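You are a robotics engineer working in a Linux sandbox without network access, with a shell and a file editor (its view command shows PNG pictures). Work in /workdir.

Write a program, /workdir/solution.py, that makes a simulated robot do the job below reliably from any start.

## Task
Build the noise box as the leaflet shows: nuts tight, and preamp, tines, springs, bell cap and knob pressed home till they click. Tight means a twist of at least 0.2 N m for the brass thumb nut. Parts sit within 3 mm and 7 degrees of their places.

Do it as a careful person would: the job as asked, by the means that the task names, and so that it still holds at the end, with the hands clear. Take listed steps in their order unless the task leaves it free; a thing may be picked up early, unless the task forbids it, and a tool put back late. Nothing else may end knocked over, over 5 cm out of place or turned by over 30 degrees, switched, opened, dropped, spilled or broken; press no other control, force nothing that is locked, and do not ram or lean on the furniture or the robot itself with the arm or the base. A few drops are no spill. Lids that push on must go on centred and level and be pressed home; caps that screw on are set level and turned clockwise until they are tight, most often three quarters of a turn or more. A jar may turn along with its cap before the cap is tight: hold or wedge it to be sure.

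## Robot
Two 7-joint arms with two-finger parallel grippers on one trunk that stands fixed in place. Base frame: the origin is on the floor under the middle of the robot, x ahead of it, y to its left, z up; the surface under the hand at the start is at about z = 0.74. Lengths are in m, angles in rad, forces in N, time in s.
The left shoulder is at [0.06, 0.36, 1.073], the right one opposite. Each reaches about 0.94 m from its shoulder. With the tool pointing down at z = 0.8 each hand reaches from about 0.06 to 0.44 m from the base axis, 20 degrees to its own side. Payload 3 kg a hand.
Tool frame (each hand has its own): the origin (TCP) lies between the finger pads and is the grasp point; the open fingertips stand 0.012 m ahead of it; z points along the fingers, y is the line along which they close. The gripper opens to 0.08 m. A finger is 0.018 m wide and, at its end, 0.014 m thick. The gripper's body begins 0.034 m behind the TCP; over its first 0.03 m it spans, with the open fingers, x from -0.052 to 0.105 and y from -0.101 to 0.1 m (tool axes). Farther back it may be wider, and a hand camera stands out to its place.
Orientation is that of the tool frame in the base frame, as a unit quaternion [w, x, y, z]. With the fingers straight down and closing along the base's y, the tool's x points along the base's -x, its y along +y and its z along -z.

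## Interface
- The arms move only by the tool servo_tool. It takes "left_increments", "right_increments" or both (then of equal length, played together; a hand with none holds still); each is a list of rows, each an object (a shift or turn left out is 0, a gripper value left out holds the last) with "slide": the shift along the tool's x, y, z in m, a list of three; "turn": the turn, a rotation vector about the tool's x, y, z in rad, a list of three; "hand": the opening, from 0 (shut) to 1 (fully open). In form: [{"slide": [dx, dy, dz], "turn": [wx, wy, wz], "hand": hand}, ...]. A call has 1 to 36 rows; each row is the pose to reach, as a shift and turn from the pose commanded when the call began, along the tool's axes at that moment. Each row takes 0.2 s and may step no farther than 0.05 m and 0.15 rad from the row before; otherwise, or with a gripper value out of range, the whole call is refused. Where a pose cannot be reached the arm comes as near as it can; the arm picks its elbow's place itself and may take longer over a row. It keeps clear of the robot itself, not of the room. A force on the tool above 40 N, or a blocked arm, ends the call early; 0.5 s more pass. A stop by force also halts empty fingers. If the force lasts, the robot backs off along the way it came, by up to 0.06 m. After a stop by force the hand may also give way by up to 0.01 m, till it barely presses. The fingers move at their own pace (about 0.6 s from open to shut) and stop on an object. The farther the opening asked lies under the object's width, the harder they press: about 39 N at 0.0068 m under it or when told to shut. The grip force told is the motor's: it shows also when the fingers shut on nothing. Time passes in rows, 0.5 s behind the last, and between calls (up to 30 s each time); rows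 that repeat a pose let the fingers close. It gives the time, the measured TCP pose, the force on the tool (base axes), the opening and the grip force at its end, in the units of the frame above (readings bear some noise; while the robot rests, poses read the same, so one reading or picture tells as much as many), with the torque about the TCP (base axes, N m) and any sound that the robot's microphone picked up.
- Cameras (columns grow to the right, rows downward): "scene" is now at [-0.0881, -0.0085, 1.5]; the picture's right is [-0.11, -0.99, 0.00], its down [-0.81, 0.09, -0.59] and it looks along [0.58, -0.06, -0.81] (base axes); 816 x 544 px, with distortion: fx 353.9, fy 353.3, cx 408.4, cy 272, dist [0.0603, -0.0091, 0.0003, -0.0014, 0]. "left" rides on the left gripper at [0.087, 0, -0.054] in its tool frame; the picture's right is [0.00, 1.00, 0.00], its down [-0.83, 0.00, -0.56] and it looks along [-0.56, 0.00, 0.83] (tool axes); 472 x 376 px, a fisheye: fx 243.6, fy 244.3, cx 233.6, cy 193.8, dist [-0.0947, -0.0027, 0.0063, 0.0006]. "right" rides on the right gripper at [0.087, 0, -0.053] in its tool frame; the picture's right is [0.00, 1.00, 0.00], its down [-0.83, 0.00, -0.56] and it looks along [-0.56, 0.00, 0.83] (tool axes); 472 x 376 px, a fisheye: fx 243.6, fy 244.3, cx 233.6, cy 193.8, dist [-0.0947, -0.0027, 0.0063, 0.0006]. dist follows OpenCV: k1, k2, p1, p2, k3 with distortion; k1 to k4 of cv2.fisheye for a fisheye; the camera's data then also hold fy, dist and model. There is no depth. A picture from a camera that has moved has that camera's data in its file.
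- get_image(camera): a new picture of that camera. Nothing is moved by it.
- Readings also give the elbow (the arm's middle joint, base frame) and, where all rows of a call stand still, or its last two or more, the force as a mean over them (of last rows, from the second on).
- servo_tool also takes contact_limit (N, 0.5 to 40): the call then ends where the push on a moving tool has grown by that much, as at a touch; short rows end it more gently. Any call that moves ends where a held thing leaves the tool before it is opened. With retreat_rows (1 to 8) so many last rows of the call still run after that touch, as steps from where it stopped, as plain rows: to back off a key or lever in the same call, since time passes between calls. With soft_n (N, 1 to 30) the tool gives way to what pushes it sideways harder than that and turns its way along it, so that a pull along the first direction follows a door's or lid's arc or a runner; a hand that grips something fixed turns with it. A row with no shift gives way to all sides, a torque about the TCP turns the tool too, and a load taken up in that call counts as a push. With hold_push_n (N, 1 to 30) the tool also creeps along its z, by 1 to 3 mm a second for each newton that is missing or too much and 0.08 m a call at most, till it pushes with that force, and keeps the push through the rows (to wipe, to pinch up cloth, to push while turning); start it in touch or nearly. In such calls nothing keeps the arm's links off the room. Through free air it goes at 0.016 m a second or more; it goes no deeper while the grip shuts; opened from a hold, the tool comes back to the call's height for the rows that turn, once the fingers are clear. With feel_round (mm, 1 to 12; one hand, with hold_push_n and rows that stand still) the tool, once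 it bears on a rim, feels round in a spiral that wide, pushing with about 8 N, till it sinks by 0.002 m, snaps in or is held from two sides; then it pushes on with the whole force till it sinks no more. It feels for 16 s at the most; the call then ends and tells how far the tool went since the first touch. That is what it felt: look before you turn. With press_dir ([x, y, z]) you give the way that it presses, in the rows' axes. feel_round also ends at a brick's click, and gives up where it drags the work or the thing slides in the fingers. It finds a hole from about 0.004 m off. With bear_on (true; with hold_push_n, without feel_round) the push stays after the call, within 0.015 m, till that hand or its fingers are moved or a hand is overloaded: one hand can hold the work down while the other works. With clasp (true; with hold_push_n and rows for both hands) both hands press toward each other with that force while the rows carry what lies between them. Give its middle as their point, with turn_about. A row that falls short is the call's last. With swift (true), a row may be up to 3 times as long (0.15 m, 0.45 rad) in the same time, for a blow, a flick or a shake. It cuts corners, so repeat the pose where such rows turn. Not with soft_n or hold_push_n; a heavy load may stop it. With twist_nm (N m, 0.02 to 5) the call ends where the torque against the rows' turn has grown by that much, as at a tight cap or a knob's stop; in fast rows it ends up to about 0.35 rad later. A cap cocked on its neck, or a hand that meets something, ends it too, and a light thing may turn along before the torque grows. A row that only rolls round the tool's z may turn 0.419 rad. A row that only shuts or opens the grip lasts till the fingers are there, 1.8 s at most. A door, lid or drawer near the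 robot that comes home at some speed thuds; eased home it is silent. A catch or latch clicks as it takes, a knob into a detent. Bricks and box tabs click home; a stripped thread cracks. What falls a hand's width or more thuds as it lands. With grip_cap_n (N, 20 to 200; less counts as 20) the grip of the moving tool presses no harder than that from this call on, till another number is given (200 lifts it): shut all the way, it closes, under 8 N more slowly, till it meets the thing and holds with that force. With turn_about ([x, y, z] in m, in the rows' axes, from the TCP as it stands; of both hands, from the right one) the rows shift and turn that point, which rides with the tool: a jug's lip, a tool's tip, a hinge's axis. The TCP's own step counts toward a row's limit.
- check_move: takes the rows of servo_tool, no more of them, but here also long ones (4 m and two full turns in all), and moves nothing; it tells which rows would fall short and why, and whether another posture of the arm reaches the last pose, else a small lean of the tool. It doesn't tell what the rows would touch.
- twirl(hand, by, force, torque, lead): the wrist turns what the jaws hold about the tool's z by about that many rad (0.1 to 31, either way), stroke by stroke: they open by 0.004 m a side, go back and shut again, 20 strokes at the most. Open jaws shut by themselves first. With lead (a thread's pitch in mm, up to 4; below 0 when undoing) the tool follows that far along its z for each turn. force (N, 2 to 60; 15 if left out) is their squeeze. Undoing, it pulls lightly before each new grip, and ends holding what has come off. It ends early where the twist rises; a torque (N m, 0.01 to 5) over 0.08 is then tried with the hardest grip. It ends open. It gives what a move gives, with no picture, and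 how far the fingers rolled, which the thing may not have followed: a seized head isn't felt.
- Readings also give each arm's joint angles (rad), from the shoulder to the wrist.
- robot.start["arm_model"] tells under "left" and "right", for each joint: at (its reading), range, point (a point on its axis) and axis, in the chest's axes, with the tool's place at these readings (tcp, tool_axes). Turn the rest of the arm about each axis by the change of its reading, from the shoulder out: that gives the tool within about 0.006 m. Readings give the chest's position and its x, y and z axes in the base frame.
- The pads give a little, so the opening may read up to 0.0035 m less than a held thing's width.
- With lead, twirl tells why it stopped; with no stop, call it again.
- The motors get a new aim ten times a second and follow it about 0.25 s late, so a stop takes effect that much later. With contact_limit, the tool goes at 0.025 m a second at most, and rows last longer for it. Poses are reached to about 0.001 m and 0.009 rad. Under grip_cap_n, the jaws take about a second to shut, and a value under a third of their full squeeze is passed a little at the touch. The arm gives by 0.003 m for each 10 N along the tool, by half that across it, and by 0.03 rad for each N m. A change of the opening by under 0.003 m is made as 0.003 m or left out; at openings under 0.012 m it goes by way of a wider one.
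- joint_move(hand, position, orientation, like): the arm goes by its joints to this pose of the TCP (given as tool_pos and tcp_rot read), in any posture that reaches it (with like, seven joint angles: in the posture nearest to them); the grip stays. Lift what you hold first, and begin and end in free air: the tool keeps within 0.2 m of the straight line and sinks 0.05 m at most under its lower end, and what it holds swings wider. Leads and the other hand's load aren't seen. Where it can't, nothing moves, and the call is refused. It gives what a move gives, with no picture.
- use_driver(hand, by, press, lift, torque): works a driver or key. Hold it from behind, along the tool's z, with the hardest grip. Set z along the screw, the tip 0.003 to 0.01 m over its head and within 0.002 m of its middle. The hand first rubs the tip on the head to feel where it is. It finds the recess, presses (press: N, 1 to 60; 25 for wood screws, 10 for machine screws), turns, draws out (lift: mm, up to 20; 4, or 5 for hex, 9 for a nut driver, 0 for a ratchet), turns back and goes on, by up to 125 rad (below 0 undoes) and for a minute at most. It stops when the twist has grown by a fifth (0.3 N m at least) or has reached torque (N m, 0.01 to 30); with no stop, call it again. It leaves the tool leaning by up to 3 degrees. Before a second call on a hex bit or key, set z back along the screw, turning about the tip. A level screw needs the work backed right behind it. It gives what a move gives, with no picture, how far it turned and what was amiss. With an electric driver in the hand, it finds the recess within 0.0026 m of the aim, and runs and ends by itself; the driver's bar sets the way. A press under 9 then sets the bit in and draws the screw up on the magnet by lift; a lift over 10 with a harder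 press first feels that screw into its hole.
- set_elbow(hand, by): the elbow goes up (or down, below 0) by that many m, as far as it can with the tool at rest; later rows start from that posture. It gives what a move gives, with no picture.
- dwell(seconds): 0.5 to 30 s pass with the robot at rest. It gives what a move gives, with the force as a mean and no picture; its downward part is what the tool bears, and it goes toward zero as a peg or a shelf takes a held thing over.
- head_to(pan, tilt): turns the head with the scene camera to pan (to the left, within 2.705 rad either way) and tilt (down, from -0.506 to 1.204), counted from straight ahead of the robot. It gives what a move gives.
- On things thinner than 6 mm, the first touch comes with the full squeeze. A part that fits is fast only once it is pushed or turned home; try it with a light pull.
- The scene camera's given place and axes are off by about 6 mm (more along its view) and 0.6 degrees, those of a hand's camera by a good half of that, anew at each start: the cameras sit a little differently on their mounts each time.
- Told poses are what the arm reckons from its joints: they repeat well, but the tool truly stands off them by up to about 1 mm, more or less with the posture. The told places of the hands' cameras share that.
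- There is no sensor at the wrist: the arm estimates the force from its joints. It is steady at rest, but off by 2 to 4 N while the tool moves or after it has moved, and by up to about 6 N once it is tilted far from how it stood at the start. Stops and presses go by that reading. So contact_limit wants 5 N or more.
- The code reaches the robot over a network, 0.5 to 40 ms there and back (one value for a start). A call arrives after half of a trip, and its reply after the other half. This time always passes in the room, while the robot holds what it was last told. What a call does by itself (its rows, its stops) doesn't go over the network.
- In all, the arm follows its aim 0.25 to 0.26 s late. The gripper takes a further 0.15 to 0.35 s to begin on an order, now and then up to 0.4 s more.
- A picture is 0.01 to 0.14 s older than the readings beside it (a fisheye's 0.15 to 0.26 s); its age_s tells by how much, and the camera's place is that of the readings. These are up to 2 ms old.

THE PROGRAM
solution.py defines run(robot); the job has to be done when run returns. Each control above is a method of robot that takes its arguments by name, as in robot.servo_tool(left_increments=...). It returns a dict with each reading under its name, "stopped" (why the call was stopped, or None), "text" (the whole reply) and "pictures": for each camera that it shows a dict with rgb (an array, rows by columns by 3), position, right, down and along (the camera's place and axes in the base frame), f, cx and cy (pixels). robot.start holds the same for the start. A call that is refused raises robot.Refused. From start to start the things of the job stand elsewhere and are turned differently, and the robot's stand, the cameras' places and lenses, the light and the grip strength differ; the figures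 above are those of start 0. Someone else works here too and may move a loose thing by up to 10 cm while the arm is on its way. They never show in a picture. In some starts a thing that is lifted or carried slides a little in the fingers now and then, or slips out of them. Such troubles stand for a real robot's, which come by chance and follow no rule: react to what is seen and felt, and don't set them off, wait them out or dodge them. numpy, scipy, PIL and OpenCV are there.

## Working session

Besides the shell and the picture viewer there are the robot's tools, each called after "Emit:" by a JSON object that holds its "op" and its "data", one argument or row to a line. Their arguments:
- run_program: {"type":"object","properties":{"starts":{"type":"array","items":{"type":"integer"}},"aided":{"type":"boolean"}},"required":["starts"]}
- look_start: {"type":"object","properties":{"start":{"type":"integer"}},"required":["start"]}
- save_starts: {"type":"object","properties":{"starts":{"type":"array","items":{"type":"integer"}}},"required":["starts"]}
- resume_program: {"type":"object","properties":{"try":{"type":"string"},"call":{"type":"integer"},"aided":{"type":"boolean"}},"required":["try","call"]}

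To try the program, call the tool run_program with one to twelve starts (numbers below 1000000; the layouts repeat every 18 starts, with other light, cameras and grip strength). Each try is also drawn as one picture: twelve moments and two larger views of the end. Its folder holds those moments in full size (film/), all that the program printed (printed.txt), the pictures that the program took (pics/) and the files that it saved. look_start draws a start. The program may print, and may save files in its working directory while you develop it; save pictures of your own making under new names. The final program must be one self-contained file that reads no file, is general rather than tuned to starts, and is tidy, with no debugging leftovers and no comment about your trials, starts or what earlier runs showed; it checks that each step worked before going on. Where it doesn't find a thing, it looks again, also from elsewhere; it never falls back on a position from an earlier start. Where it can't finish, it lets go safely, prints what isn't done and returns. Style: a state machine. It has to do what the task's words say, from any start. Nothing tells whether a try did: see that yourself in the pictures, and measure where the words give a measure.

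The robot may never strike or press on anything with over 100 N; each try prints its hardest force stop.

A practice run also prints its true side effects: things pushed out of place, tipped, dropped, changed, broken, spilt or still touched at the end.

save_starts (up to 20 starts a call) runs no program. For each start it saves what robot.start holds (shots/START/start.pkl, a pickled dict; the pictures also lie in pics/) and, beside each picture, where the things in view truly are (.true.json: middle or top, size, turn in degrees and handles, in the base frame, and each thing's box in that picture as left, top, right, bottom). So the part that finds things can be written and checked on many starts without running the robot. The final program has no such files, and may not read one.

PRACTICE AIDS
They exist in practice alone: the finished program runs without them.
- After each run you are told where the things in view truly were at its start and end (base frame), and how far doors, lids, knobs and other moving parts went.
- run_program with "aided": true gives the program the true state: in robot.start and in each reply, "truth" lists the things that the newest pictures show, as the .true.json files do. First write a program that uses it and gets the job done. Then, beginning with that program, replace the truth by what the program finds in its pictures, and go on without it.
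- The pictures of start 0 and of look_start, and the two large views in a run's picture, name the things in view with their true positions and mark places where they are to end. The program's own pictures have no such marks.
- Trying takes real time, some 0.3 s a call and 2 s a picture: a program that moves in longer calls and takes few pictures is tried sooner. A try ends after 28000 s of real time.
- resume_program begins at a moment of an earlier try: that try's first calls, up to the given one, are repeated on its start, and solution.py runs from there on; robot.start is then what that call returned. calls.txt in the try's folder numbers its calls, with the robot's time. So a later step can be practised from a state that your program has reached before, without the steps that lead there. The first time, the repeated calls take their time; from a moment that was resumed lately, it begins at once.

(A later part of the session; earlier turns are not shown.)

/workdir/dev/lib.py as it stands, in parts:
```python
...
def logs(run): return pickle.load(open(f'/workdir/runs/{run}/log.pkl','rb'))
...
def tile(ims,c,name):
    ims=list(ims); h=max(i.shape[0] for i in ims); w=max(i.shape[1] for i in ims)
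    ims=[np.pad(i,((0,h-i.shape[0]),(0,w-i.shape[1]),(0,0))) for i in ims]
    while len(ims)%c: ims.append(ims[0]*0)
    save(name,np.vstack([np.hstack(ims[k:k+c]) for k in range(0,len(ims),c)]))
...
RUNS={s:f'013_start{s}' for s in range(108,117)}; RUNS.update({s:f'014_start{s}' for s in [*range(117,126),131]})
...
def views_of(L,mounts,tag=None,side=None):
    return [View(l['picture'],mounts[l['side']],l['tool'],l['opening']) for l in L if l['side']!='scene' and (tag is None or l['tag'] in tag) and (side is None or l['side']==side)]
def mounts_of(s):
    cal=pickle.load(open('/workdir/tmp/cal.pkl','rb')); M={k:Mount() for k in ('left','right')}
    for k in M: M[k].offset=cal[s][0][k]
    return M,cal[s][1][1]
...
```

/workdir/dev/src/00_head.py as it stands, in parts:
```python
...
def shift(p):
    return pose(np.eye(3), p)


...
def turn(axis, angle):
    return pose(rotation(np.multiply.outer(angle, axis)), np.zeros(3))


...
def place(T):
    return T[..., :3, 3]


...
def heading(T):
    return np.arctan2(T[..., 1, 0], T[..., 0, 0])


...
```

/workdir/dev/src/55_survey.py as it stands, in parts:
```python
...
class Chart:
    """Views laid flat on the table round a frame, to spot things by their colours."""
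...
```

```bash
cd /workdir && cat dev/src/50_terrain.py dev/src/55_survey.py dev/src/60_arm.py
```

```text
# ---------------------------------------------------------------------------------------- world

@dataclass
class Bench:
    """The table: the mat as a pose with half sizes, and where the leaflet stands behind it."""

    mat: np.ndarray
    half: np.ndarray
    leaflet: float

    MAT_THICKNESS, LEAFLET_SLOPE, LEAFLET_HEIGHT, SIDE_ROOM = 9 * MM, 3.6, 0.31, 0.22

    def inside(self, points):
        """How far the points lie within the mat's edge."""
        return (self.half - np.abs(apply(inverse(self.mat), points)[..., :2])).min(-1)

    def ground(self, points):
        return self.mat[2, 3] - self.MAT_THICKNESS * (self.inside(points) < 0)

    def height(self, points):
        """The ground with the leaflet, and with walls where the room is not known to be free."""
        rise = np.clip((points[..., 0] - self.leaflet) * self.LEAFLET_SLOPE, 0, self.LEAFLET_HEIGHT)
        walled = np.abs(points[..., 1] - self.mat[1, 3]) > self.half[1] + self.SIDE_ROOM
        walled &= (points[..., 1] < 0) | (points[..., 0] > self.leaflet)
        return self.ground(points) + rise + 2.0 * (walled | (points[..., 0] > self.leaflet + 0.25))


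class Terrain:
    """A height map of the bench and of the bodies on it, widened by margins on demand."""

    CELL, COARSE, CORNER, SIZE = 2 * MM, 4, np.array([-0.1, -1.0]), (640, 920)

    def __init__(self, bench, bodies):
        cells = np.moveaxis(np.indices(self.SIZE), 0, -1)
        self.points = np.dstack([self.CORNER + (cells + 0.5) * self.CELL, np.zeros(self.SIZE)])
        self.height = bench.height(self.points).astype(np.float32)
        for body in bodies:
            cloud = apply(body.pose, body.shape.cloud)
            cloud = cloud[np.argsort(cloud[:, 2])]
            cell = self.cells(cloud)
            self.height[cell] = np.maximum(self.height[cell], cloud[:, 2])
        self.widened = {0: self.height}

    def cells(self, points, step=1):
        index = ((points[..., :2] - self.CORNER) / self.CELL).astype(int)
        return tuple(np.clip(index[..., k], 0, self.SIZE[k] - 1) // step for k in (0, 1))

    def above(self, points, margin):
        """Heights of the points over the highest thing within margin millimetres of each."""
        step = self.COARSE if margin > 12 else 1
        if margin not in self.widened:
            height = self.height.reshape(self.SIZE[0] // step, step, -1, step).max((1, 3))
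            reach = round(margin * MM / self.CELL / step)
            disc = np.hypot(*(np.indices((2 * reach + 1,) * 2) - reach)) < reach + 0.45
            self.widened[margin] = cv2.dilate(height, disc.astype(np.uint8))
        return points[..., 2] - self.widened[margin][self.cells(points, step)]

    def in_sight(self, eyes, target, start):
        """Whether nothing stands between each eye and the target, from start away from it."""
        steps = np.arange(start, 0.15, 3 * MM)
        rays = target + unit(eyes - target)[:, None] * steps[:, None]
        return self.above(rays, 4).min(1) > 0


def slab(x, y, z, step):
    """Points on the faces of a box that is given by its ranges in millimetres."""
    ranges = (x, y, z)
    points = np.stack(grid(*(span(low, high, step) for low, high in ranges)), 1)
    on_face = np.any([np.isin(points[:, k], ranges[k]) for k in range(3)], 0)
    return MM * points[on_face & ((points[:, 2] > z[0]) | (z[1] - z[0] < 12))]


def finger_points(opening):
    inner = opening / 2 / MM
    finger = np.vstack([slab((-9, 9), (inner, inner + 14), (-8, 12), 4.6),
                        slab((-10, 10), (inner + 3, inner + 21), (-20, -13), 7),
                        slab((-10, 10), (inner + 3, inner + 27), (-32, -21), 8)])
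    return np.vstack([finger, finger * [1, -1, 1]])


PALM = np.vstack([slab((-22, 22), (-101, 101), (-44, -34), 8), slab((-32, 32), (-101, 101), (-100, -46), 11),
                  slab((-52, -25), (-21, 21), (-80, -47), 8), slab((30, 68), (-14, 14), (-80, -56), 10),
                  slab((68, 110), (-24, 24), (-90, -45), 9)]
                 + [cylinder(52, -150, -100).skin(17 * MM)])
HAND_HULL = np.vstack([slab((-32, 32), (-101, 101), (-100, -34), 30), slab((-52, 110), (-24, 24), (-90, -45), 30),
                       slab((-9, 9), (-54, 54), (-20, 12), 24)])


# ---------------------------------------------------------------------------------------- parts

@dataclass(eq=False)
class Kind:
    """A kind of thing: its shape, how to spot it, and how it tends to lie.

    Its sign is a patch of the paints that is size wide and lies that high on its axis. It leans by
    up to lean degrees and stands up to raised over the ground. Its twin is a pose that looks alike.
    """

    name: str
    shape: Shape
    paints: tuple
    height: float
    size: float
    count: int = 1
    lean: float = 50.0
    raised: float = 0.0
    rolls: bool = False
    twin: np.ndarray = None
    lettering: tuple = None


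def mirrored(axis, height=0.0):
    return along(Z, height * MM) @ turn(axis, math.pi) @ along(Z, -height * MM)


CASE = Kind("case", case_shape(), ("walnut",), 25, 150, lean=0, twin=mirrored(Z))
BOARD = Kind("soundboard", board_shape(), ("wood", "walnut"), 0, 130, lean=12, raised=9, twin=mirrored(Z))
RACK = Kind("rack", rack_shape(), ("wood",), 16, 60, lean=0)
BELL = Kind("bell", bell_shape(), ("copper",), 12, 44, lean=35)
PREAMP = Kind("preamp", preamp_shape(), ("green",), 12, 36, twin=mirrored(Z),
              lettering=([("PRE", -9, 8.8, 1.6, 8.4), ("AMP", -10, 10, -8.3, -1.6)], 1))
PUCK = Kind("microphone puck", puck_shape(), ("teal",), 14, 44, rolls=True)
BATTERY = Kind("battery", battery_shape(), ("black", "yellow"), 12, 44, twin=mirrored(Z),
               lettering=([("Ionbury", -18.5, 6, -3.3, 3.2), ("9 V", 8.5, 18.6, -1.8, 3.2)], -1))
TINE = {colour: Kind(f"{colour} tine", tine_shape(colour), (colour,), 28, 16, lean=3, raised=4, rolls=True)
        for colour in TINES}
NUT = Kind("thumb nut", nut_shape(), ("brass",), 9, 24, count=4, lean=65, rolls=True, twin=mirrored(X, 9))
SPRING = Kind("spring", spring_shape(), ("black",), 7, 19, count=3, lean=3, rolls=True)
KNOB = Kind("knob", plain_shape(12, 17, "black"), ("black",), 10, 24, rolls=True, twin=mirrored(X, 8.5))
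CAP = Kind("bell cap", plain_shape(8, 14, "white"), ("white",), 8, 16, rolls=True, twin=mirrored(X, 7))
LOOSE = [BOARD, BELL, PREAMP, PUCK, BATTERY, *TINE.values(), NUT, SPRING, KNOB, CAP]


class Chart:
    """Views laid flat on the table round a frame, to spot things by their colours."""

    CELL = 2.5 * MM

    def __init__(self, views, frame, x, y):
        across, away = np.meshgrid(np.arange(*x, self.CELL), np.arange(*y, self.CELL))
        self.points = apply(frame, np.dstack([across, away, 0 * away]))
        self.views, self.sheets, self.corner = views, {}, frame @ shift([x[0], y[0], 0])

    def lay(self, height):
        """Each view's eye, picture and weight on the plane at that height."""
        if height not in self.sheets:
            points, self.sheets[height] = self.points + height * Z, []
            for view in self.views:
                pixels, eye = view.project(points), place(view.pose)
                weight = sample(view.mask, pixels) * (eye[2] - points[..., 2]) ** 5 / gap(points, eye) ** 7
                if weight.any():
                    self.sheets[height].append((eye, sample(view.image, pixels), weight.astype(np.float32)))
        return self.sheets[height]

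    def likeness(self, paint, height, known=()):
        """A paint's likeness, averaged over the views, leaving out the known bodies."""
        total, weights, to_plane = 0.0, 1e-3, inverse(along(Z, height) @ self.corner)
        for eye, image, weight in self.lay(height):
            match, eye = likeness(image, paint), apply(to_plane, eye[None])
            for body in known:
                tips = apply(to_plane @ body.frame, grown(body.shape.tips - body.shape.centre, 2.5 * MM))
                shadow = eye + (tips - eye) * eye[:, 2:] / np.maximum(eye[:, 2:] - tips[:, 2:], 0.02)
                cv2.fillConvexPoly(match, cv2.convexHull((shadow[:, :2] / self.CELL).round().astype(np.int32)), 0)
            total, weights = total + weight * match, weights + weight
        return total / weights

    def spot(self, kind, known, count):
        """Where a kind's sign shows most strongly."""
        height, strength = (30 if kind.height > 20 else 10) * MM, 1.0
        for paint in kind.paints:
            match = self.likeness(paint, height, known)
            narrow, wide = (cv2.GaussianBlur(match, (0, 0), part * kind.size * MM / self.CELL) for part in (0.28, 0.8))
            strength = strength * np.maximum(narrow - wide, 0) ** (1 / len(kind.paints))
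        seeds = []
        while len(seeds) < count and strength.max() > 0.04:
            peak = self.points[np.unravel_index(strength.argmax(), strength.shape)]
            seeds.append(peak + height * Z)
            strength[gap(self.points, peak) < kind.size * MM] = 0
        return seeds


def grown(points, margin):
    return points + margin * unit(points)


def best_views(point, views, bodies, count=3):
    """The views that show a point from nearby and with nothing in between."""
    clear = [view for view in views if view.shows(point[None])[0]
             and not any(hidden(point[None], place(view.pose), body, 0)[0] for body in bodies)]
    return sorted(clear, key=lambda view: gap(place(view.pose), point))[:count]


class Finder:
    """Finds how a thing of some kind lies on the bench."""

    def __init__(self, kind, bench, views, others):
        self.kind, self.shape, self.bench, self.views, self.others = kind, kind.shape, bench, views, others

    def clearance(self, poses):
        tips = apply(poses, self.shape.tips)
        return (tips[..., 2] - self.bench.ground(tips)).min(-1)

    def slant(self, poses):
        """How far each pose is from standing or lying level, where the ground is flat."""
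        angle = np.abs((tilt(poses) + math.pi / 4) % (math.pi / 2) - math.pi / 4)
        flat = np.abs(self.bench.inside(apply(poses, self.shape.centre[None]))[..., 0]) > self.shape.radius
        return np.where(flat & (self.kind is not BOARD), angle, 0.0)

    def oddness(self, poses):
        raised = self.kind.raised * MM / 2
        afloat = np.abs(self.clearance(poses) - raised) - raised - MM
        return (0.4 * np.clip(afloat / (8 * MM), 0, 1) + 0.3 * np.minimum(self.slant(poses) / (15 * DEG), 1)
                + 0.1 * (tilt(poses) > 125 * DEG))

    def guesses(self, seed, scatter, count=900):
        """Random poses on the ground with the sign near the seed: level, leaning or on the side."""
        way = DICE.integers(0, 4 if self.kind.rolls else 2, count)
        lean = np.select([way == 0, way == 1], [0, self.kind.lean * DEG * DICE.random(count)],
                         math.pi / 2 + DICE.normal(0, 8 * DEG, count))
        first, second = DICE.uniform(0, math.tau, (2, count))
        poses = shift(seed + DICE.normal(0, scatter, (count, 3))) @ turn(Z, first) @ turn(X, lean) @ turn(Z, second)
        poses = poses @ along(Z, -self.kind.height * MM)
        return along(Z, DICE.random(count) * self.kind.raised * MM - self.clearance(poses)) @ poses

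    def locate(self, seed):
        """The likeliest body with its sign near the seed, and how convincing it is."""
        width = 2.0 * MM + 0.05 * self.shape.radius
        spin = width / self.shape.radius / DEG
        sway = min(spin, self.kind.lean + 90 * self.kind.rolls)
        freedom = leeway([width / MM, width / MM, min(width / MM, 2.5)], [sway, sway, spin]) * 0.8
        poses = climb(self.shape, self.guesses(seed, 1.2 * width), self.views, width, freedom, self.oddness)[:2]
        if self.kind.twin is not None:
            poses = np.concatenate([poses, poses @ self.kind.twin])
        bodies = [Body(self.shape, guess) for guess in poses]
        merits = [self.judge(body) for body in bodies]
        return bodies[np.argmax(merits)], max(merits)

    def judge(self, body):
        """Fits a body closely and tells how convincing it is."""
        sway = min(5.0, self.kind.lean + 0.2 + 90 * self.kind.rolls)
        share = refine(body, self.views, leeway(3, [sway, sway, 5]), others=self.others)
        poses = body.pose[None]
        return share + (resemblance(self.shape.sketch(), poses, self.views, 1.5 * MM) - self.oddness(poses))[0]

# ----------------------------------------------------------------------------------------- arms

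class Arm:
    """One arm: its readings, its camera, and moves that keep clear of the terrain."""

    OPEN = 0.08

    def __init__(self, robot, side):
        self.robot, self.side, self.mount = robot, side, Mount()
        self.kinematics = Kinematics(robot.start, side)
        outward = 1 if side == "left" else -1
        self.parking = np.array([0.4 * outward, -0.75, 0, 2.2, 0, 1.2, self.kinematics.rest[6]])
        self.other, self.load = None, np.zeros((0, 3))
        self.read(robot.start)

    def read(self, reply):
        w, x, y, z = reply[f"{self.side}_tcp_rot"]
        self.tool = pose(Rotation.from_quat([x, y, z, w]).as_matrix(), reply[f"{self.side}_tool_pos"])
        self.q = np.array(reply[f"{self.side}_joint angles"])
        self.force = np.array(reply[f"{self.side}_contact_force"])
        self.opening = reply[f"{self.side}_opening"]
        self.stopped = reply.get("stopped") or ""
        self.heard = str(reply.get("heard") or "")
        self.short = any("out of reach" in key for key in reply)

    def look(self):
        picture = self.robot.get_image(camera=self.side)["pictures"][self.side]
        return View(picture, self.mount, self.tool, self.opening)

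    def play(self, rows, **options):
        self.read(self.robot.servo_tool(**{f"{self.side}_increments": rows}, **options))

    def rows_to(self, goal, step):
        change = inverse(self.tool) @ goal
        slide, twist = place(change), rotation_vector(change[:3, :3])
        count = max(1, math.ceil(max(gap(slide, 0) / step, gap(twist, 0) / 0.14)))
        return [{"slide": (slide * k / count).tolist(), "turn": (twist * k / count).tolist()}
                for k in range(1, count + 1)]

    def slide(self, goal, step=0.045, opening=None, **options):
        """Moves the tool in a straight line; tells whether it got there without a stop."""
        while True:
            rows = self.rows_to(goal, step)
            if opening is not None:
                rows = [dict(row, hand=min(1.0, opening / self.OPEN)) for row in rows]
            self.play(rows[:36], **options)
            if self.stopped or self.short or len(rows) <= 36:
                return not self.stopped and not self.short

    def go(self, goal, **options):
        if not self.slide(goal, **options) and (self.stopped or gap(place(self.tool), place(goal)) > 0.01):
            raise Trouble(self.stopped or f"the {self.side} arm falls short")

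    def rise(self, height, **options):
        self.go(along(Z, height) @ self.tool, **options)

    def grip(self, opening, **options):
        self.play([{"hand": min(1.0, opening / self.OPEN)}], **options)

    def swing(self, q):
        """Goes to a posture by the joints; tells whether the robot agreed to."""
        goal = self.kinematics.forward(q[None])[0][0]
        x, y, z, w = Rotation.from_matrix(goal[:3, :3]).as_quat().tolist()
        try:
            self.read(self.robot.joint_move(hand=self.side, position=place(goal).tolist(),
                                            orientation=[w, x, y, z], like=q.tolist()))
        except self.robot.Refused:
            return False
        if self.stopped:
            raise Trouble(self.stopped)
        return True

    @property
    def parked(self):
        return np.abs(self.q - self.parking)[:6].max() < 0.35

    def room(self, q, terrain, other):
        """The least gap between the arm's links and the robot or the terrain."""
        balls = self.kinematics.balls(q)
        room = self.kinematics.room(balls, self.other.kinematics.balls(other[None]))
        return np.minimum(room, (terrain.above(balls[:, 6:12], 72) - 0.075).min(1))

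    def postures(self, goals, terrain, lift=0.07):
        """The best posture for each goal that also allows a lift, and its cost."""
        kinematics, count = self.kinematics, len(goals)
        seeds = np.vstack([kinematics.seeds(goals, swivel) for swivel in (0.0, 0.8, -0.8)])
        goals = np.tile(goals, (3, 1, 1))
        q, reached = kinematics.solve(goals, seeds)
        high, lifted = kinematics.solve(along(Z, lift) @ goals, q, False, 5)
        room = np.minimum(*(self.room(k, terrain, self.other.parking) for k in (q, high)))
        cost = np.maximum(kinematics.strain(q)[0], kinematics.strain(high)[0])
        cost += 20 * np.maximum(0.03 - room, 0)
        cost = np.where(reached & lifted & (room > 0), cost, np.inf).reshape(3, count)
        best = cost.argmin(0)
        return q.reshape(3, count, 7)[best, np.arange(count)], cost.min(0)

    def effort(self, q):
        """What it costs to get to the postures from where the arms are."""
        return 0.04 * np.abs(q - self.q).max(-1) + (0.0 if self.other.parked else 0.15)

    def way_is_clear(self, postures, terrain):
        path = np.vstack([np.linspace(a, b, 4 + int(np.abs(b - a).max() / 0.1))
                          for a, b in zip(postures, postures[1:])])
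        points = apply(self.kinematics.forward(path)[0], np.vstack([HAND_HULL, self.load]))
        return terrain.above(points, 24).min() > 0.015 and self.room(path, terrain, self.other.q).min() > -0.01

    def raised(self, q, height):
        """The posture with the tool that much higher, or None."""
        goal = along(Z, height) @ self.kinematics.forward(q[None])[0]
        q, reached = self.kinematics.solve(goal, q[None], False, 10)
        return q[0] if reached[0] else None

    def routes(self, goal, q):
        """Ways to a posture over ever greater heights: the rise at first, and postures to pass."""
        start, end = self.tool[2, 3], goal[2, 3]
        stations = [[], [self.kinematics.rest - [0, 0.35, 0, 0, 0, -0.1, 0]], [self.parking]]
        for station in stations:
            for level in min(start, end) + np.array([0, 0.03, 0.06, 0.09, 0.13, 0.17, 0.22, 0.28]):
                rise = max(level - start, 0)
                ends = self.raised(self.q, rise), self.raised(q, max(level - end, 0))
                if all(posture is not None for posture in ends):
                    yield rise, [ends[0], *station, ends[1]]

    def travel(self, goal, q, terrain, opening=None, descend=True):
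        """Brings the tool to the goal, or only over it, by a way that is clear."""
        if q is not self.parking:
            self.other.park(terrain)
        for rise, postures in self.routes(goal, q):
            if self.way_is_clear(postures, terrain):
                if rise > 5 * MM:
                    self.rise(rise)
                if not all(self.swing(posture) for posture in postures[1:]):
                    break
                if descend and self.tool[2, 3] - goal[2, 3] > 5 * MM:
                    self.go(goal, opening=opening)
                if opening is not None and abs(self.opening - opening) > 3 * MM:
                    self.grip(opening)
                return
        raise Trouble(f"the {self.side} arm finds no way")

    def park(self, terrain):
        if not self.parked:
            self.travel(self.kinematics.forward(self.parking[None])[0][0], self.parking, terrain)
```

```bash
cd /workdir; cat dev/lib.py dev/d1.py dev/fake.py dev/t_surv.py dev/t_show.py dev/t_cal.py; cat dev/x9.py
```

```text
# loads the program's sources as a module for offline work
import sys,types,glob,pickle,os
def load(extra=()):
    m=types.ModuleType('sol'); sys.modules['sol']=m
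    for f in sorted(glob.glob('/workdir/dev/src/*.py'))+list(extra):
        exec(compile(open(f).read(),f,'exec'),m.__dict__)
    return m
sol=load(); globals().update({k:v for k,v in sol.__dict__.items() if not k.startswith('__')})
np.set_printoptions(precision=3,suppress=True,linewidth=170)
def logs(run): return pickle.load(open(f'/workdir/runs/{run}/log.pkl','rb'))
def start(n): return pickle.load(open(f'/workdir/shots/{n%18}/start.pkl','rb'))
def save(name,rgb): cv2.imwrite('/workdir/tmp/'+name,np.ascontiguousarray(np.clip(rgb,0,255).astype(np.uint8)[...,::-1]))
def tile(ims,c,name):
    ims=list(ims); h=max(i.shape[0] for i in ims); w=max(i.shape[1] for i in ims)
    ims=[np.pad(i,((0,h-i.shape[0]),(0,w-i.shape[1]),(0,0))) for i in ims]
    while len(ims)%c: ims.append(ims[0]*0)
    save(name,np.vstack([np.hstack(ims[k:k+c]) for k in range(0,len(ims),c)]))
def big(im,f): return cv2.resize(np.ascontiguousarray(im),None,fx=f,fy=f,interpolation=cv2.INTER_CUBIC)
RUNS={s:f'013_start{s}' for s in range(108,117)}; RUNS.update({s:f'014_start{s}' for s in [*range(117,126),131]})
def overlay(view,bodies,f=2,others=(),box=None):
    im=big(np.clip(view.image,0,255).astype(np.uint8),f).copy()
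    for b in bodies:
        p,a,s=edge_samples(b,view,others)
        if len(p):
            for u,v in (view.project(apply(b.pose,p))+0.5)*f-0.5: cv2.circle(im,(int(round(u*16)),int(round(v*16))),14,(255,0,255),-1,cv2.LINE_AA,4)
    if box is not None:
        c,r=box; u,v=(view.project(c[None])[0]*f).astype(int); im=np.pad(im,((r,r),(r,r),(0,0))); u=np.clip(u,0,im.shape[1]-2*r); v=np.clip(v,0,im.shape[0]-2*r); im=im[v:v+2*r,u:u+2*r]
    return im[::-1,::-1]
def views_of(L,mounts,tag=None,side=None):
    return [View(l['picture'],mounts[l['side']],l['tool'],l['opening']) for l in L if l['side']!='scene' and (tag is None or l['tag'] in tag) and (side is None or l['side']==side)]
def mounts_of(s):
    cal=pickle.load(open('/workdir/tmp/cal.pkl','rb')); M={k:Mount() for k in ('left','right')}
    for k in M: M[k].offset=cal[s][0][k]
    return M,cal[s][1][1]
def truth_of(L):
    d={}
    for l in L:
        for t in l.get('truth') or []: d[(t['name'],tuple(t['centre']))]=t
    return list(d.values())
def closeups(L,M):
    # (truth entry, views) for each close-up pair
    T=sorted(L[-1]['truth'] if L[-1]['tag']=='start' else truth_of(L),key=lambda t:t['centre'][1]); out=[]; i=0
    C=[l for l in L if l['tag'] not in ('survey','calib','leaflet','parked','start')]
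    while i+1<len(C):
        a,b=C[i],C[i+1]
        if a['tag']==b['tag'] and abs(gap(place(a['tool']),place(b['tool']))-0.13)<0.015 and np.abs(a['tool'][:3,:3]-b['tool'][:3,:3]).max()<0.03:
            V=views_of([a,b],M); ray=V[0].told[:3,2]; mid=(place(V[0].told)+place(V[1].told))/2
            t=min((t for t in T if t['name']==a['tag']),key=lambda t:-unit(np.array(t['centre'])-mid)@ray); out.append((t,V)); i+=2
        else: i+=1
    return out
KINDS={'teal microphone puck':'puck','block battery':'battery','soundboard':'board','copper bell':'bell','green preamp block':'preamp','brass thumb nut':'nut','coil spring':'spring','red tine':'red','yellow tine':'yellow','orange tine':'orange','green tine':'green'}
import pickle
LOG=[]
def shot(arm,tag):
    r=arm.robot.get_image(camera=arm.side); LOG.append(dict(tag=tag,side=arm.side,picture=r['pictures'][arm.side],tool=arm.tool,opening=arm.opening,q=arm.q,truth=r.get('truth')))
def aimed(target,yaw,pitch,roll,dist,angle=30*DEG,side=0.0):
    R=turn(Z,yaw)@turn(X,roll)@tool_down(0.0,pitch)
    off=EYE+dist*np.array([-math.sin(angle),0,math.cos(angle)])+side*Y
    return shift(target)@R@shift(-off)
def run(robot):
  try:
    arms={s:Arm(robot,s) for s in ('left','right')}; L,R=arms.values(); L.other,R.other=R,L
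    truth=robot.start['truth']; red=np.array([t for t in truth if t['name']=='red tine'][0]['centre'])
    cp=np.array([red[0]-0.067,red[1]+0.29,0.749]); CT=shift(cp)@turn(Z,-89.1*DEG)
    bench=Bench(shift(cp+[-0.048,0,0]),np.array([0.16,0.40]),cp[0]+0.2)
    bodies=[Body(case_shape(),CT),Body(Shape([Solid((16,125),0,120)],5),shift([red[0],red[1]+0.02,0.749]))]
    for t in truth:
        c=np.array(t['centre']); h=t['foot_top_z'][1]-0.74
        if 'tine' in t['name']: continue
        s=Solid((118,68),0,h*1e3) if 'board' in t['name'] else cylinder(max(t['size'][:2])*600,0,h*1e3)
        bodies.append(Body(Shape([s],5),shift([c[0],c[1],0.74])@turn(Z,t['yaw']*DEG)))
    ter=Terrain(bench,bodies)
    def best(cands,arms_,extra=0,second=None):
        out=[]
        for a in arms_:
            q,c=a.postures(cands,ter,0.02); c=c+extra+a.effort(q)
            c=np.where((q[:,3]<2.8)&(q[:,3]>1.15),c,np.inf)
            if second is not None:
                q2,ok=a.kinematics.solve(cands@second,q,False,12); c=np.where(ok&(q2[:,3]<2.8)&(q2[:,3]>1.15),c+a.kinematics.strain(q2)[0],np.inf)
            for T in (cands,) if second is None else (cands,cands@second): c=np.where(ter.above(apply(T,HAND_HULL),16).min(1)>0.015,c,np.inf)
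            i=np.argmin(c); out.append((c[i],a,cands[i],q[i]))
        return min(out,key=lambda o:o[0])
    def visit(tag,cands,arms_,extra=0,second=None):
        c,a,T,q=best(cands,arms_,extra,second)
        if not np.isfinite(c): print('no pose',tag); return
        try:
            a.travel(T,q,ter); shot(a,tag); e=abs(a.q-q).max()
            if e>0.3: print(tag,'posture off',e.round(2))
            if second is not None: a.go(T@second); shot(a,tag)
        except Trouble as e: print(tag,'trouble',e)
    yaws=np.arange(12)*30*DEG
    for a,ys in ((L,(0.36,0.22,0.07)),(R,(-0.42,-0.26,-0.09))):
        for k,y in enumerate(ys):
            yaw,pitch=grid(np.array([0,-20,20,-45,45,180])*DEG,np.array([20,30])*DEG)
            eye=place(bench.mat)+[0.03+0.05*(-1)**k,y,0.31]
            visit('survey',shift(eye)@tool_down(yaw,pitch)@shift(-EYE),[a],0.2*abs(np.sin(yaw)))
        for yaw,pitch,roll,d in ((0,0.35,0,0.24),(0,-0.1,0,0.2),(1.3,0.45,0,0.21),(-1.3,0.0,0,0.2),(0,0.3,0.45*(1 if a is L else -1),0.2)):
            dy,dp=grid(np.array([0,0.3,-0.3,math.pi]),np.array([0,0.15,-0.15]))
            visit('calib',aimed(cp+[0,0,0.02],yaw+dy,pitch+dp,roll,d),[a],abs(np.sin(dy))+abs(dp))
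    for t in sorted(truth,key=lambda t:t['centre'][1]):
        if t['name'] in ('orange tine','green tine','blue tine','purple tine'): continue
        big='board' in t['name']; b=0.07 if not big else 0.06
        yaw,pitch=grid(yaws,np.array([0,15,30,-15])*DEG)
        c=np.concatenate([aimed(np.array(t['centre']),yaw,pitch,0.0,d+0.06*big,side=b) for d in (0.18,0.22,0.27)])
        visit(t['name'],c,[L,R],np.concatenate([abs(pitch-0.15)+k for k in (0,0.2,0.5)]),along(Y,2*b))
    yaw,pitch=grid(np.array([0,0.2,-0.2]),np.array([-0.6,-0.45,-0.75]))
    c=np.concatenate([aimed(cp+[0.27,0.0,0.22],yaw,pitch,0.0,d) for d in (0.18,0.22,0.28)])
    visit('leaflet',c,[L,R],np.concatenate([abs(pitch+0.6)+k for k in (0,0.3,0.6)]))
    for a in (L,R): a.park(ter)
    r=robot.get_image(camera='scene'); LOG.append(dict(tag='parked',side='scene',picture=r['pictures']['scene'],truth=r.get('truth')))
    LOG.append(dict(tag='start',side='scene',picture=robot.start['pictures']['scene'],truth=truth))
  finally: pickle.dump(LOG,open('log.pkl','wb'))
# kinematic stand-in for the robot: catches coding errors before a real try
import pickle,sys,time
import numpy as np
class Fake:
    class Refused(Exception): pass
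    def __init__(s,S,n):
        s.S=S; s.start=pickle.load(open(f'/workdir/shots/{n}/start.pkl','rb')); s.state=dict(s.start); s.n=0
        import json,glob
        tr={}
        for f in sorted(glob.glob(f'/workdir/shots/{n}/pics/*.true.json')):
            j=json.load(open(f)); j=j if isinstance(j,list) else next(v for v in j.values() if isinstance(v,list))
            for t in j: tr[(t['name'],tuple(t['centre']))]=t
        s.start['truth']=list(tr.values()); s.K={k:S['Kinematics'](s.start,k) for k in ('left','right')}
    def put(s,side,q):
        from scipy.spatial.transform import Rotation
        T=s.K[side].forward(np.array([q]))[0][0]; x,y,z,w=Rotation.from_matrix(T[:3,:3]).as_quat(); s.n+=1
        s.state.update({side+'_tool_pos':list(T[:3,3]),side+'_tcp_rot':[w,x,y,z],side+'_joint angles':list(q),'stopped':None}); return dict(s.state)
    def joint_move(s,hand,position,orientation,like): return s.put(hand,like)
    def get_image(s,camera): return dict(pictures={camera:s.start['pictures'][camera]})
    def servo_tool(s,**kw):
        side='left' if 'left_increments' in kw else 'right'; r=kw[side+'_increments'][-1]; S=s.S; q=np.array([s.state[side+'_joint angles']])
        T=s.K[side].forward(q)[0]@S['pose'](S['rotation'](r.get('turn',[0,0,0])),r.get('slide',[0,0,0]))
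        if 'hand' in r: s.state[side+'_opening']=r['hand']*0.08
        return s.put(side,s.K[side].solve(T,q,False)[0][0])
if __name__=='__main__':
    S={'__name__':'sol'}; import types; sys.modules['sol']=types.ModuleType('sol'); exec(compile(open('/workdir/solution.py').read(),'/workdir/solution.py','exec'),S)
    for n in sys.argv[1:]:
        t=time.time(); f=Fake(S,n); S['run'](f); print('start',n,'moves',f.n,'%.1fs'%(time.time()-t))
from lib import *
import time
SS=[int(a) for a in sys.argv[1:]] or RUNS
for s in SS:
    L=logs(RUNS[s]); M,C=mounts_of(s); V=views_of(L,M,('survey','calib')); T=truth_of(L); t0=time.time()
    C0=shift(place(C))@turn(Z,heading(C)); bench=Bench(C0@turn(Z,-0.6*DEG)@shift([0,-0.048,0]),np.array([0.4,0.16]),1.0)
    chart=Chart(V,C0,(-.52,.52),(-.245,.23))
    known=[Body(CASE.shape,C)]; line=[]; found=[]
    for kind in LOOSE:
        res=[]
        for seed in chart.spot(kind,known,kind.count+3):
            W=best_views(seed,V,known)
            if W: res.append(Finder(kind,bench,W,known).locate(seed))
            if sum(m>1.75 for b,m in res)>=kind.count: break
        res.sort(key=lambda r:-r[1]); got=[]
        for b,m in res:
            if len(got)<kind.count and all(gap(b.centre,g.centre)>0.015 for g,_ in got): got.append((b,m))
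        rest=[m for b,m in res if all(gap(b.centre,g.centre)>0.015 for g,_ in got)]
        txt=''
        for b,m in got:
            tt=[t for t in T if kind.name.split()[-1] in t['name'] and (kind.name.split()[-1]!='tine' or kind.name==t['name']) and kind is not CAP]
            txt+=' %.2f'%m
            if tt:
                t=min(tt,key=lambda t:gap(t['centre'],b.centre)); e=gap(t['centre'],b.centre)*1e3; a=tilt(b.pose)/DEG-t['tilt']
                if e>4 or abs(a)>6: txt+='(!%.0fmm %.0f/%.0f)'%(e,tilt(b.pose)/DEG,t['tilt'])
            elif tilt(b.pose)>8*DEG: txt+='(t%.0f)'%(tilt(b.pose)/DEG)
            known.append(b); found.append((kind.name,b.pose))
        line.append(kind.name.split()[-1][:4].replace('tine','t')+txt+(' /%.2f'%max(rest) if rest else ''))
    print(s,'%.0fs'%(time.time()-t0),'|'.join(line),flush=True); pickle.dump(found,open(f'../tmp/found{s}.pkl','wb'))
from lib import *
ims=[]; K={k.name:k for k in LOOSE}; names=sys.argv[1].split(',')
for s in [int(a) for a in sys.argv[2:]]:
    L=logs(RUNS[s]); M,C=mounts_of(s); V=views_of(L,M,('survey','calib')); F=pickle.load(open(f'../tmp/found{s}.pkl','rb'))
    for n,T in F:
        if any(x in n for x in names):
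            b=Body(K[n].shape,T); W=best_views(b.centre,V,[Body(CASE.shape,C)])
            f=3 if b.shape.radius<.05 else 0.8
            ims.append(np.vstack([overlay(v,[b],f,box=(b.centre,80)) for v in (W+W)[:2]]))
tile(ims,10,'a.png')
from lib import *
import time
CASE=case_shape(); out={}; rng=np.random.default_rng(0)
for s in RUNS:
    L=logs(RUNS[s]); red=np.array([t for l in L for t in l['truth'] or [] if t['name']=='red tine'][0]['centre'])
    cp=np.array([red[0]-0.067,red[1]+0.29,0.749]); M={k:Mount() for k in ('left','right')}; res=[]; line=str(s)
    for side in M:
        t=time.time(); V=views_of(L,M,('calib',),side)+views_of(L,M,('survey',),side)[1:]; b=Body(CASE,shift(cp+rng.normal(0,.003,3)*[1,1,0])@turn(Z,(-89.1+rng.normal(0,1))*DEG))
        q=refine(b,V,leeway([8,8,3],[.15,.15,3]),reaches=(11,10,9,7,5,4,3,2,1.5),calibrate=True); res.append(b.pose)
        line+=' | %.2f %s %s m %s %s'%(q,((place(b.pose)-cp)*1e3).round(1),(rotation_vector(turn(Z,89.1*DEG)[:3,:3]@b.pose[:3,:3])/DEG).round(1),(place(M[side].offset)*1e3).round(1),(rotation_vector(M[side].offset[:3,:3])/DEG).round(1))
    print(line)
    out[s]=({k:m.offset for k,m in M.items()},res)
    if s==109: tile([overlay(v,[b],2) for v in V[:4]],2,'a.png')
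pickle.dump(out,open('../tmp/cal.pkl','wb'))
def truth(name):
    r=LOG[-1][2]; print('  truth',[(t['name'][:9],t['centre'],t['yaw'],t['tilt']) for t in r['truth'] if (name in t['name'] or 'board' in t['name']) and abs(t['centre'][0]-.48)<.08 and abs(t['centre'][1]+.14)<.13])
def run(robot):
  try:
    L=Arm(robot,'left'); Rr=Arm(robot,'right')
    CR=Rz(np.radians(-89.0)); CP=np.array([0.4801,-0.1372,0.7935])
    def C(*v): return CP+CR@np.array(v)*1e-3
    def pick(A,p,R,w,R2=None):
        A.up(0.98); A.jm([p[0],p[1],0.98],R if R2 is None else R2)
        if R2 is not None: A.go(p-R[:,2]*0.03,R2,hand=w/0.08); A.go(p,R2,step=0.015); A.grip(0); A.grip(w)
        for k in range(3):
            A.go(p-R[:,2]*0.03,R,hand=w/0.08); A.go(p,R,step=0.015); A.grip(0); A.say('shut'); A.go(p+[0,0,0.03],R,step=0.015)
            if A.w>0.002 and not A.r['stopped']: break
            A.grip(w)
        A.up(1.02); A.shot('held')
    def over(A,p,R,h):
        A.jm([p[0],p[1],1.02],R); A.go(p+[0,0,h],R); A.go(p+[0,0,h],R); A.say('over'); print('  want',p.round(4))
    def insert(A,name,p,R,h,n,w):
        over(A,p,R,h); A.shot(name+' over'); A.go(p-[0,0,0.004],R,step=0.002,contact_limit=7); A.say('touch')
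        A.still(4,hold_push_n=n,feel_round=3); A.say('feel'); A.shot(name+' felt'); truth(name)
        if n>10: A.still(4,hold_push_n=30); A.say('push')
        A.grip(w); A.go(A.p+[0,0,0.03]); A.shot(name+' in'); truth(name); A.up(0.98)
    for tag,t,ys in (('knob',[0.474,-0.506,0.757],(0,-1.2)),('bell',[0.376,-0.413,0.758],(0,))):
        for y in ys:
            for pitch in (0,0.45):
                p,R=view(t,y,pitch,0.17); Rr.jm(p,R); Rr.shot(tag)
    Rr.up(0.98)
    pick(Rr,np.array([0.474,-0.506,0.7645]),Rz(1.57)@DOWN,0.045,R2=DOWN)
    insert(Rr,'knob',C(48,-40,16),DOWN,0.022,20,0.04)
    pick(Rr,np.array([0.376,-0.413,0.7645]),DOWN,0.07)
    insert(Rr,'bell',C(-42,-38,24+15.5-6),DOWN,0.028,8,0.062)
    Rr.up(1.02); Rr.jm([0.35,-0.72,1.05],DOWN)
    for y,pitch in ((-1.57,0),(-1.57,0.45),(-0.6,0.2)):
        p,R=view([0.261,-0.361,0.747],y,pitch,0.17); L.jm(p,R); L.shot('cap')
    pick(L,np.array([0.259,-0.361,0.7555]),DOWN,0.035)
    insert(L,'cap',C(-42,-38,50),Ry(-0.0)@DOWN,0.02,20,0.03)
    R=Rz(-1.57)@DOWN; pick(L,np.array([0.285,-0.204,0.7645]),R,0.04)
    R=DOWN; p=C(103,-53,15.5); over(L,p,R,0.028)
    L.go(p,R,step=0.002,contact_limit=7); L.say('touch')
    L.still(4,hold_push_n=8,feel_round=2); L.say('feel'); L.shot('nut felt'); truth('nut')
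    P=L.p.copy()
    def yaw(): return Rot.from_matrix(L.R@DOWN).as_euler('ZYX')[0]
    def roll(a,hand,step=0.41,**kw):
        n=math.ceil(abs(a)/step); rows=[{'hand':hand}]+[{'turn':[0,0,a*(i+1)/n],'hand':hand} for i in range(n)]
        r=robot.servo_tool(left_increments=rows,**kw); L.take(r); return r
    tot=0
    for k in range(15):
        roll(L.q[6]-1.7,0.034/0.08); y=yaw()
        L.go(P-[0,0,tot/6283.],Rz(y)@DOWN)
        r=roll(4.0,0,twist_nm=0.25,grip_cap_n=20); tot+=(y-yaw()+.1)%6.2832-.1; L.say('fwd %.1f'%tot)
        if k%3==0 or r['stopped']: L.shot('nut'); truth('nut')
        if r['stopped'] and tot>30: break
    L.still(4); L.say('still')
    L.grip(0.034); L.say('open'); L.shot('nut open'); truth('nut')
    roll(L.q[6]-1.0,0.034/0.08)
    for cap in (20,200):
        L.grip(0,grip_cap_n=cap); L.still(3); L.say('shut')
        for k in range(7):
            r=robot.servo_tool(left_increments=[{'turn':[0,0,0.03]}]*3); L.take(r); L.say('inch %.3f'%yaw())
        L.grip(0.034); L.say('open'); L.shot('nut'); truth('nut')
    r=robot.twirl(hand='left',by=1.0,lead=1.0,torque=0.3); L.take(r); L.say('twirl %.3f'%yaw()); print(r['stopped']); L.shot('nut twirl'); truth('nut')
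    L.up(1.0); L.jm([0.4,0.45,1.03],DOWN)
    b=[t for t in LOG[-1][2]['truth'] if 'board' in t['name']][0]; CP[:2]=b['centre'][:2]; CR=Rz(np.radians(b['yaw']))
    pick(Rr,np.array([0.547,-0.43,0.860]),DOWN,0.03)
    insert(Rr,'tine',C(-65,10,3+108),Rz(1.57)@DOWN,0.022,20,0.02)
    print('.'+' '*1500)
  finally: dump()
```

View /workdir/start0/pics/000_scene.png

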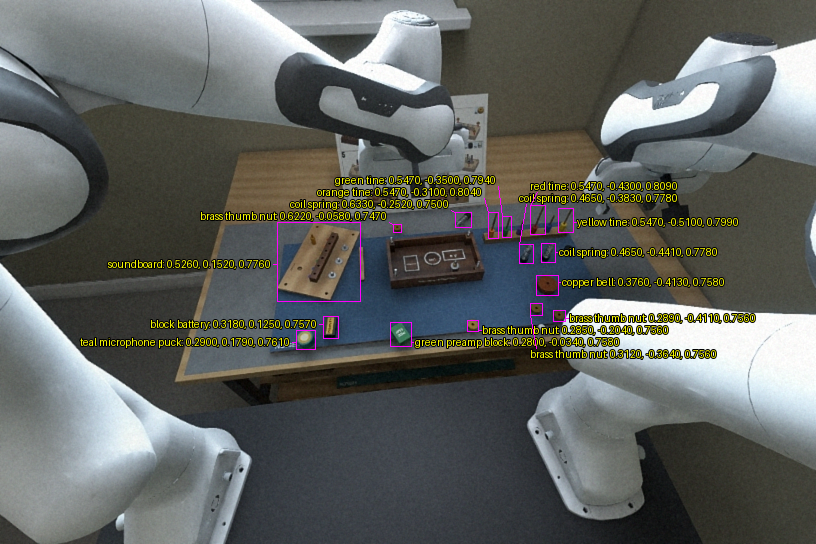

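```bash
cd /workdir/dev && cat > t_chart.py <<'E'
from lib import *
ims=[]
for s in [int(a) for a in sys.argv[1:]]:
    L=logs(RUNS[s]); M,C=mounts_of(s); V=views_of(L,M,('survey',)); C0=shift(place(C))@turn(Z,heading(C))
    ch=Chart(V,C0,(-.62,.62),(-.3,.4)); sh=ch.lay(-0.005)
    im=sum(i*w[...,None] for e,i,w in sh)/(sum(w for e,i,w in sh)[...,None]+1e-6); ims.append(im[::-1])
tile(ims,3,'a.png')
E
python3 t_chart.py 108 109 110 111 112 113 114 115 116 117 118 119
```

```text
(no output)
```

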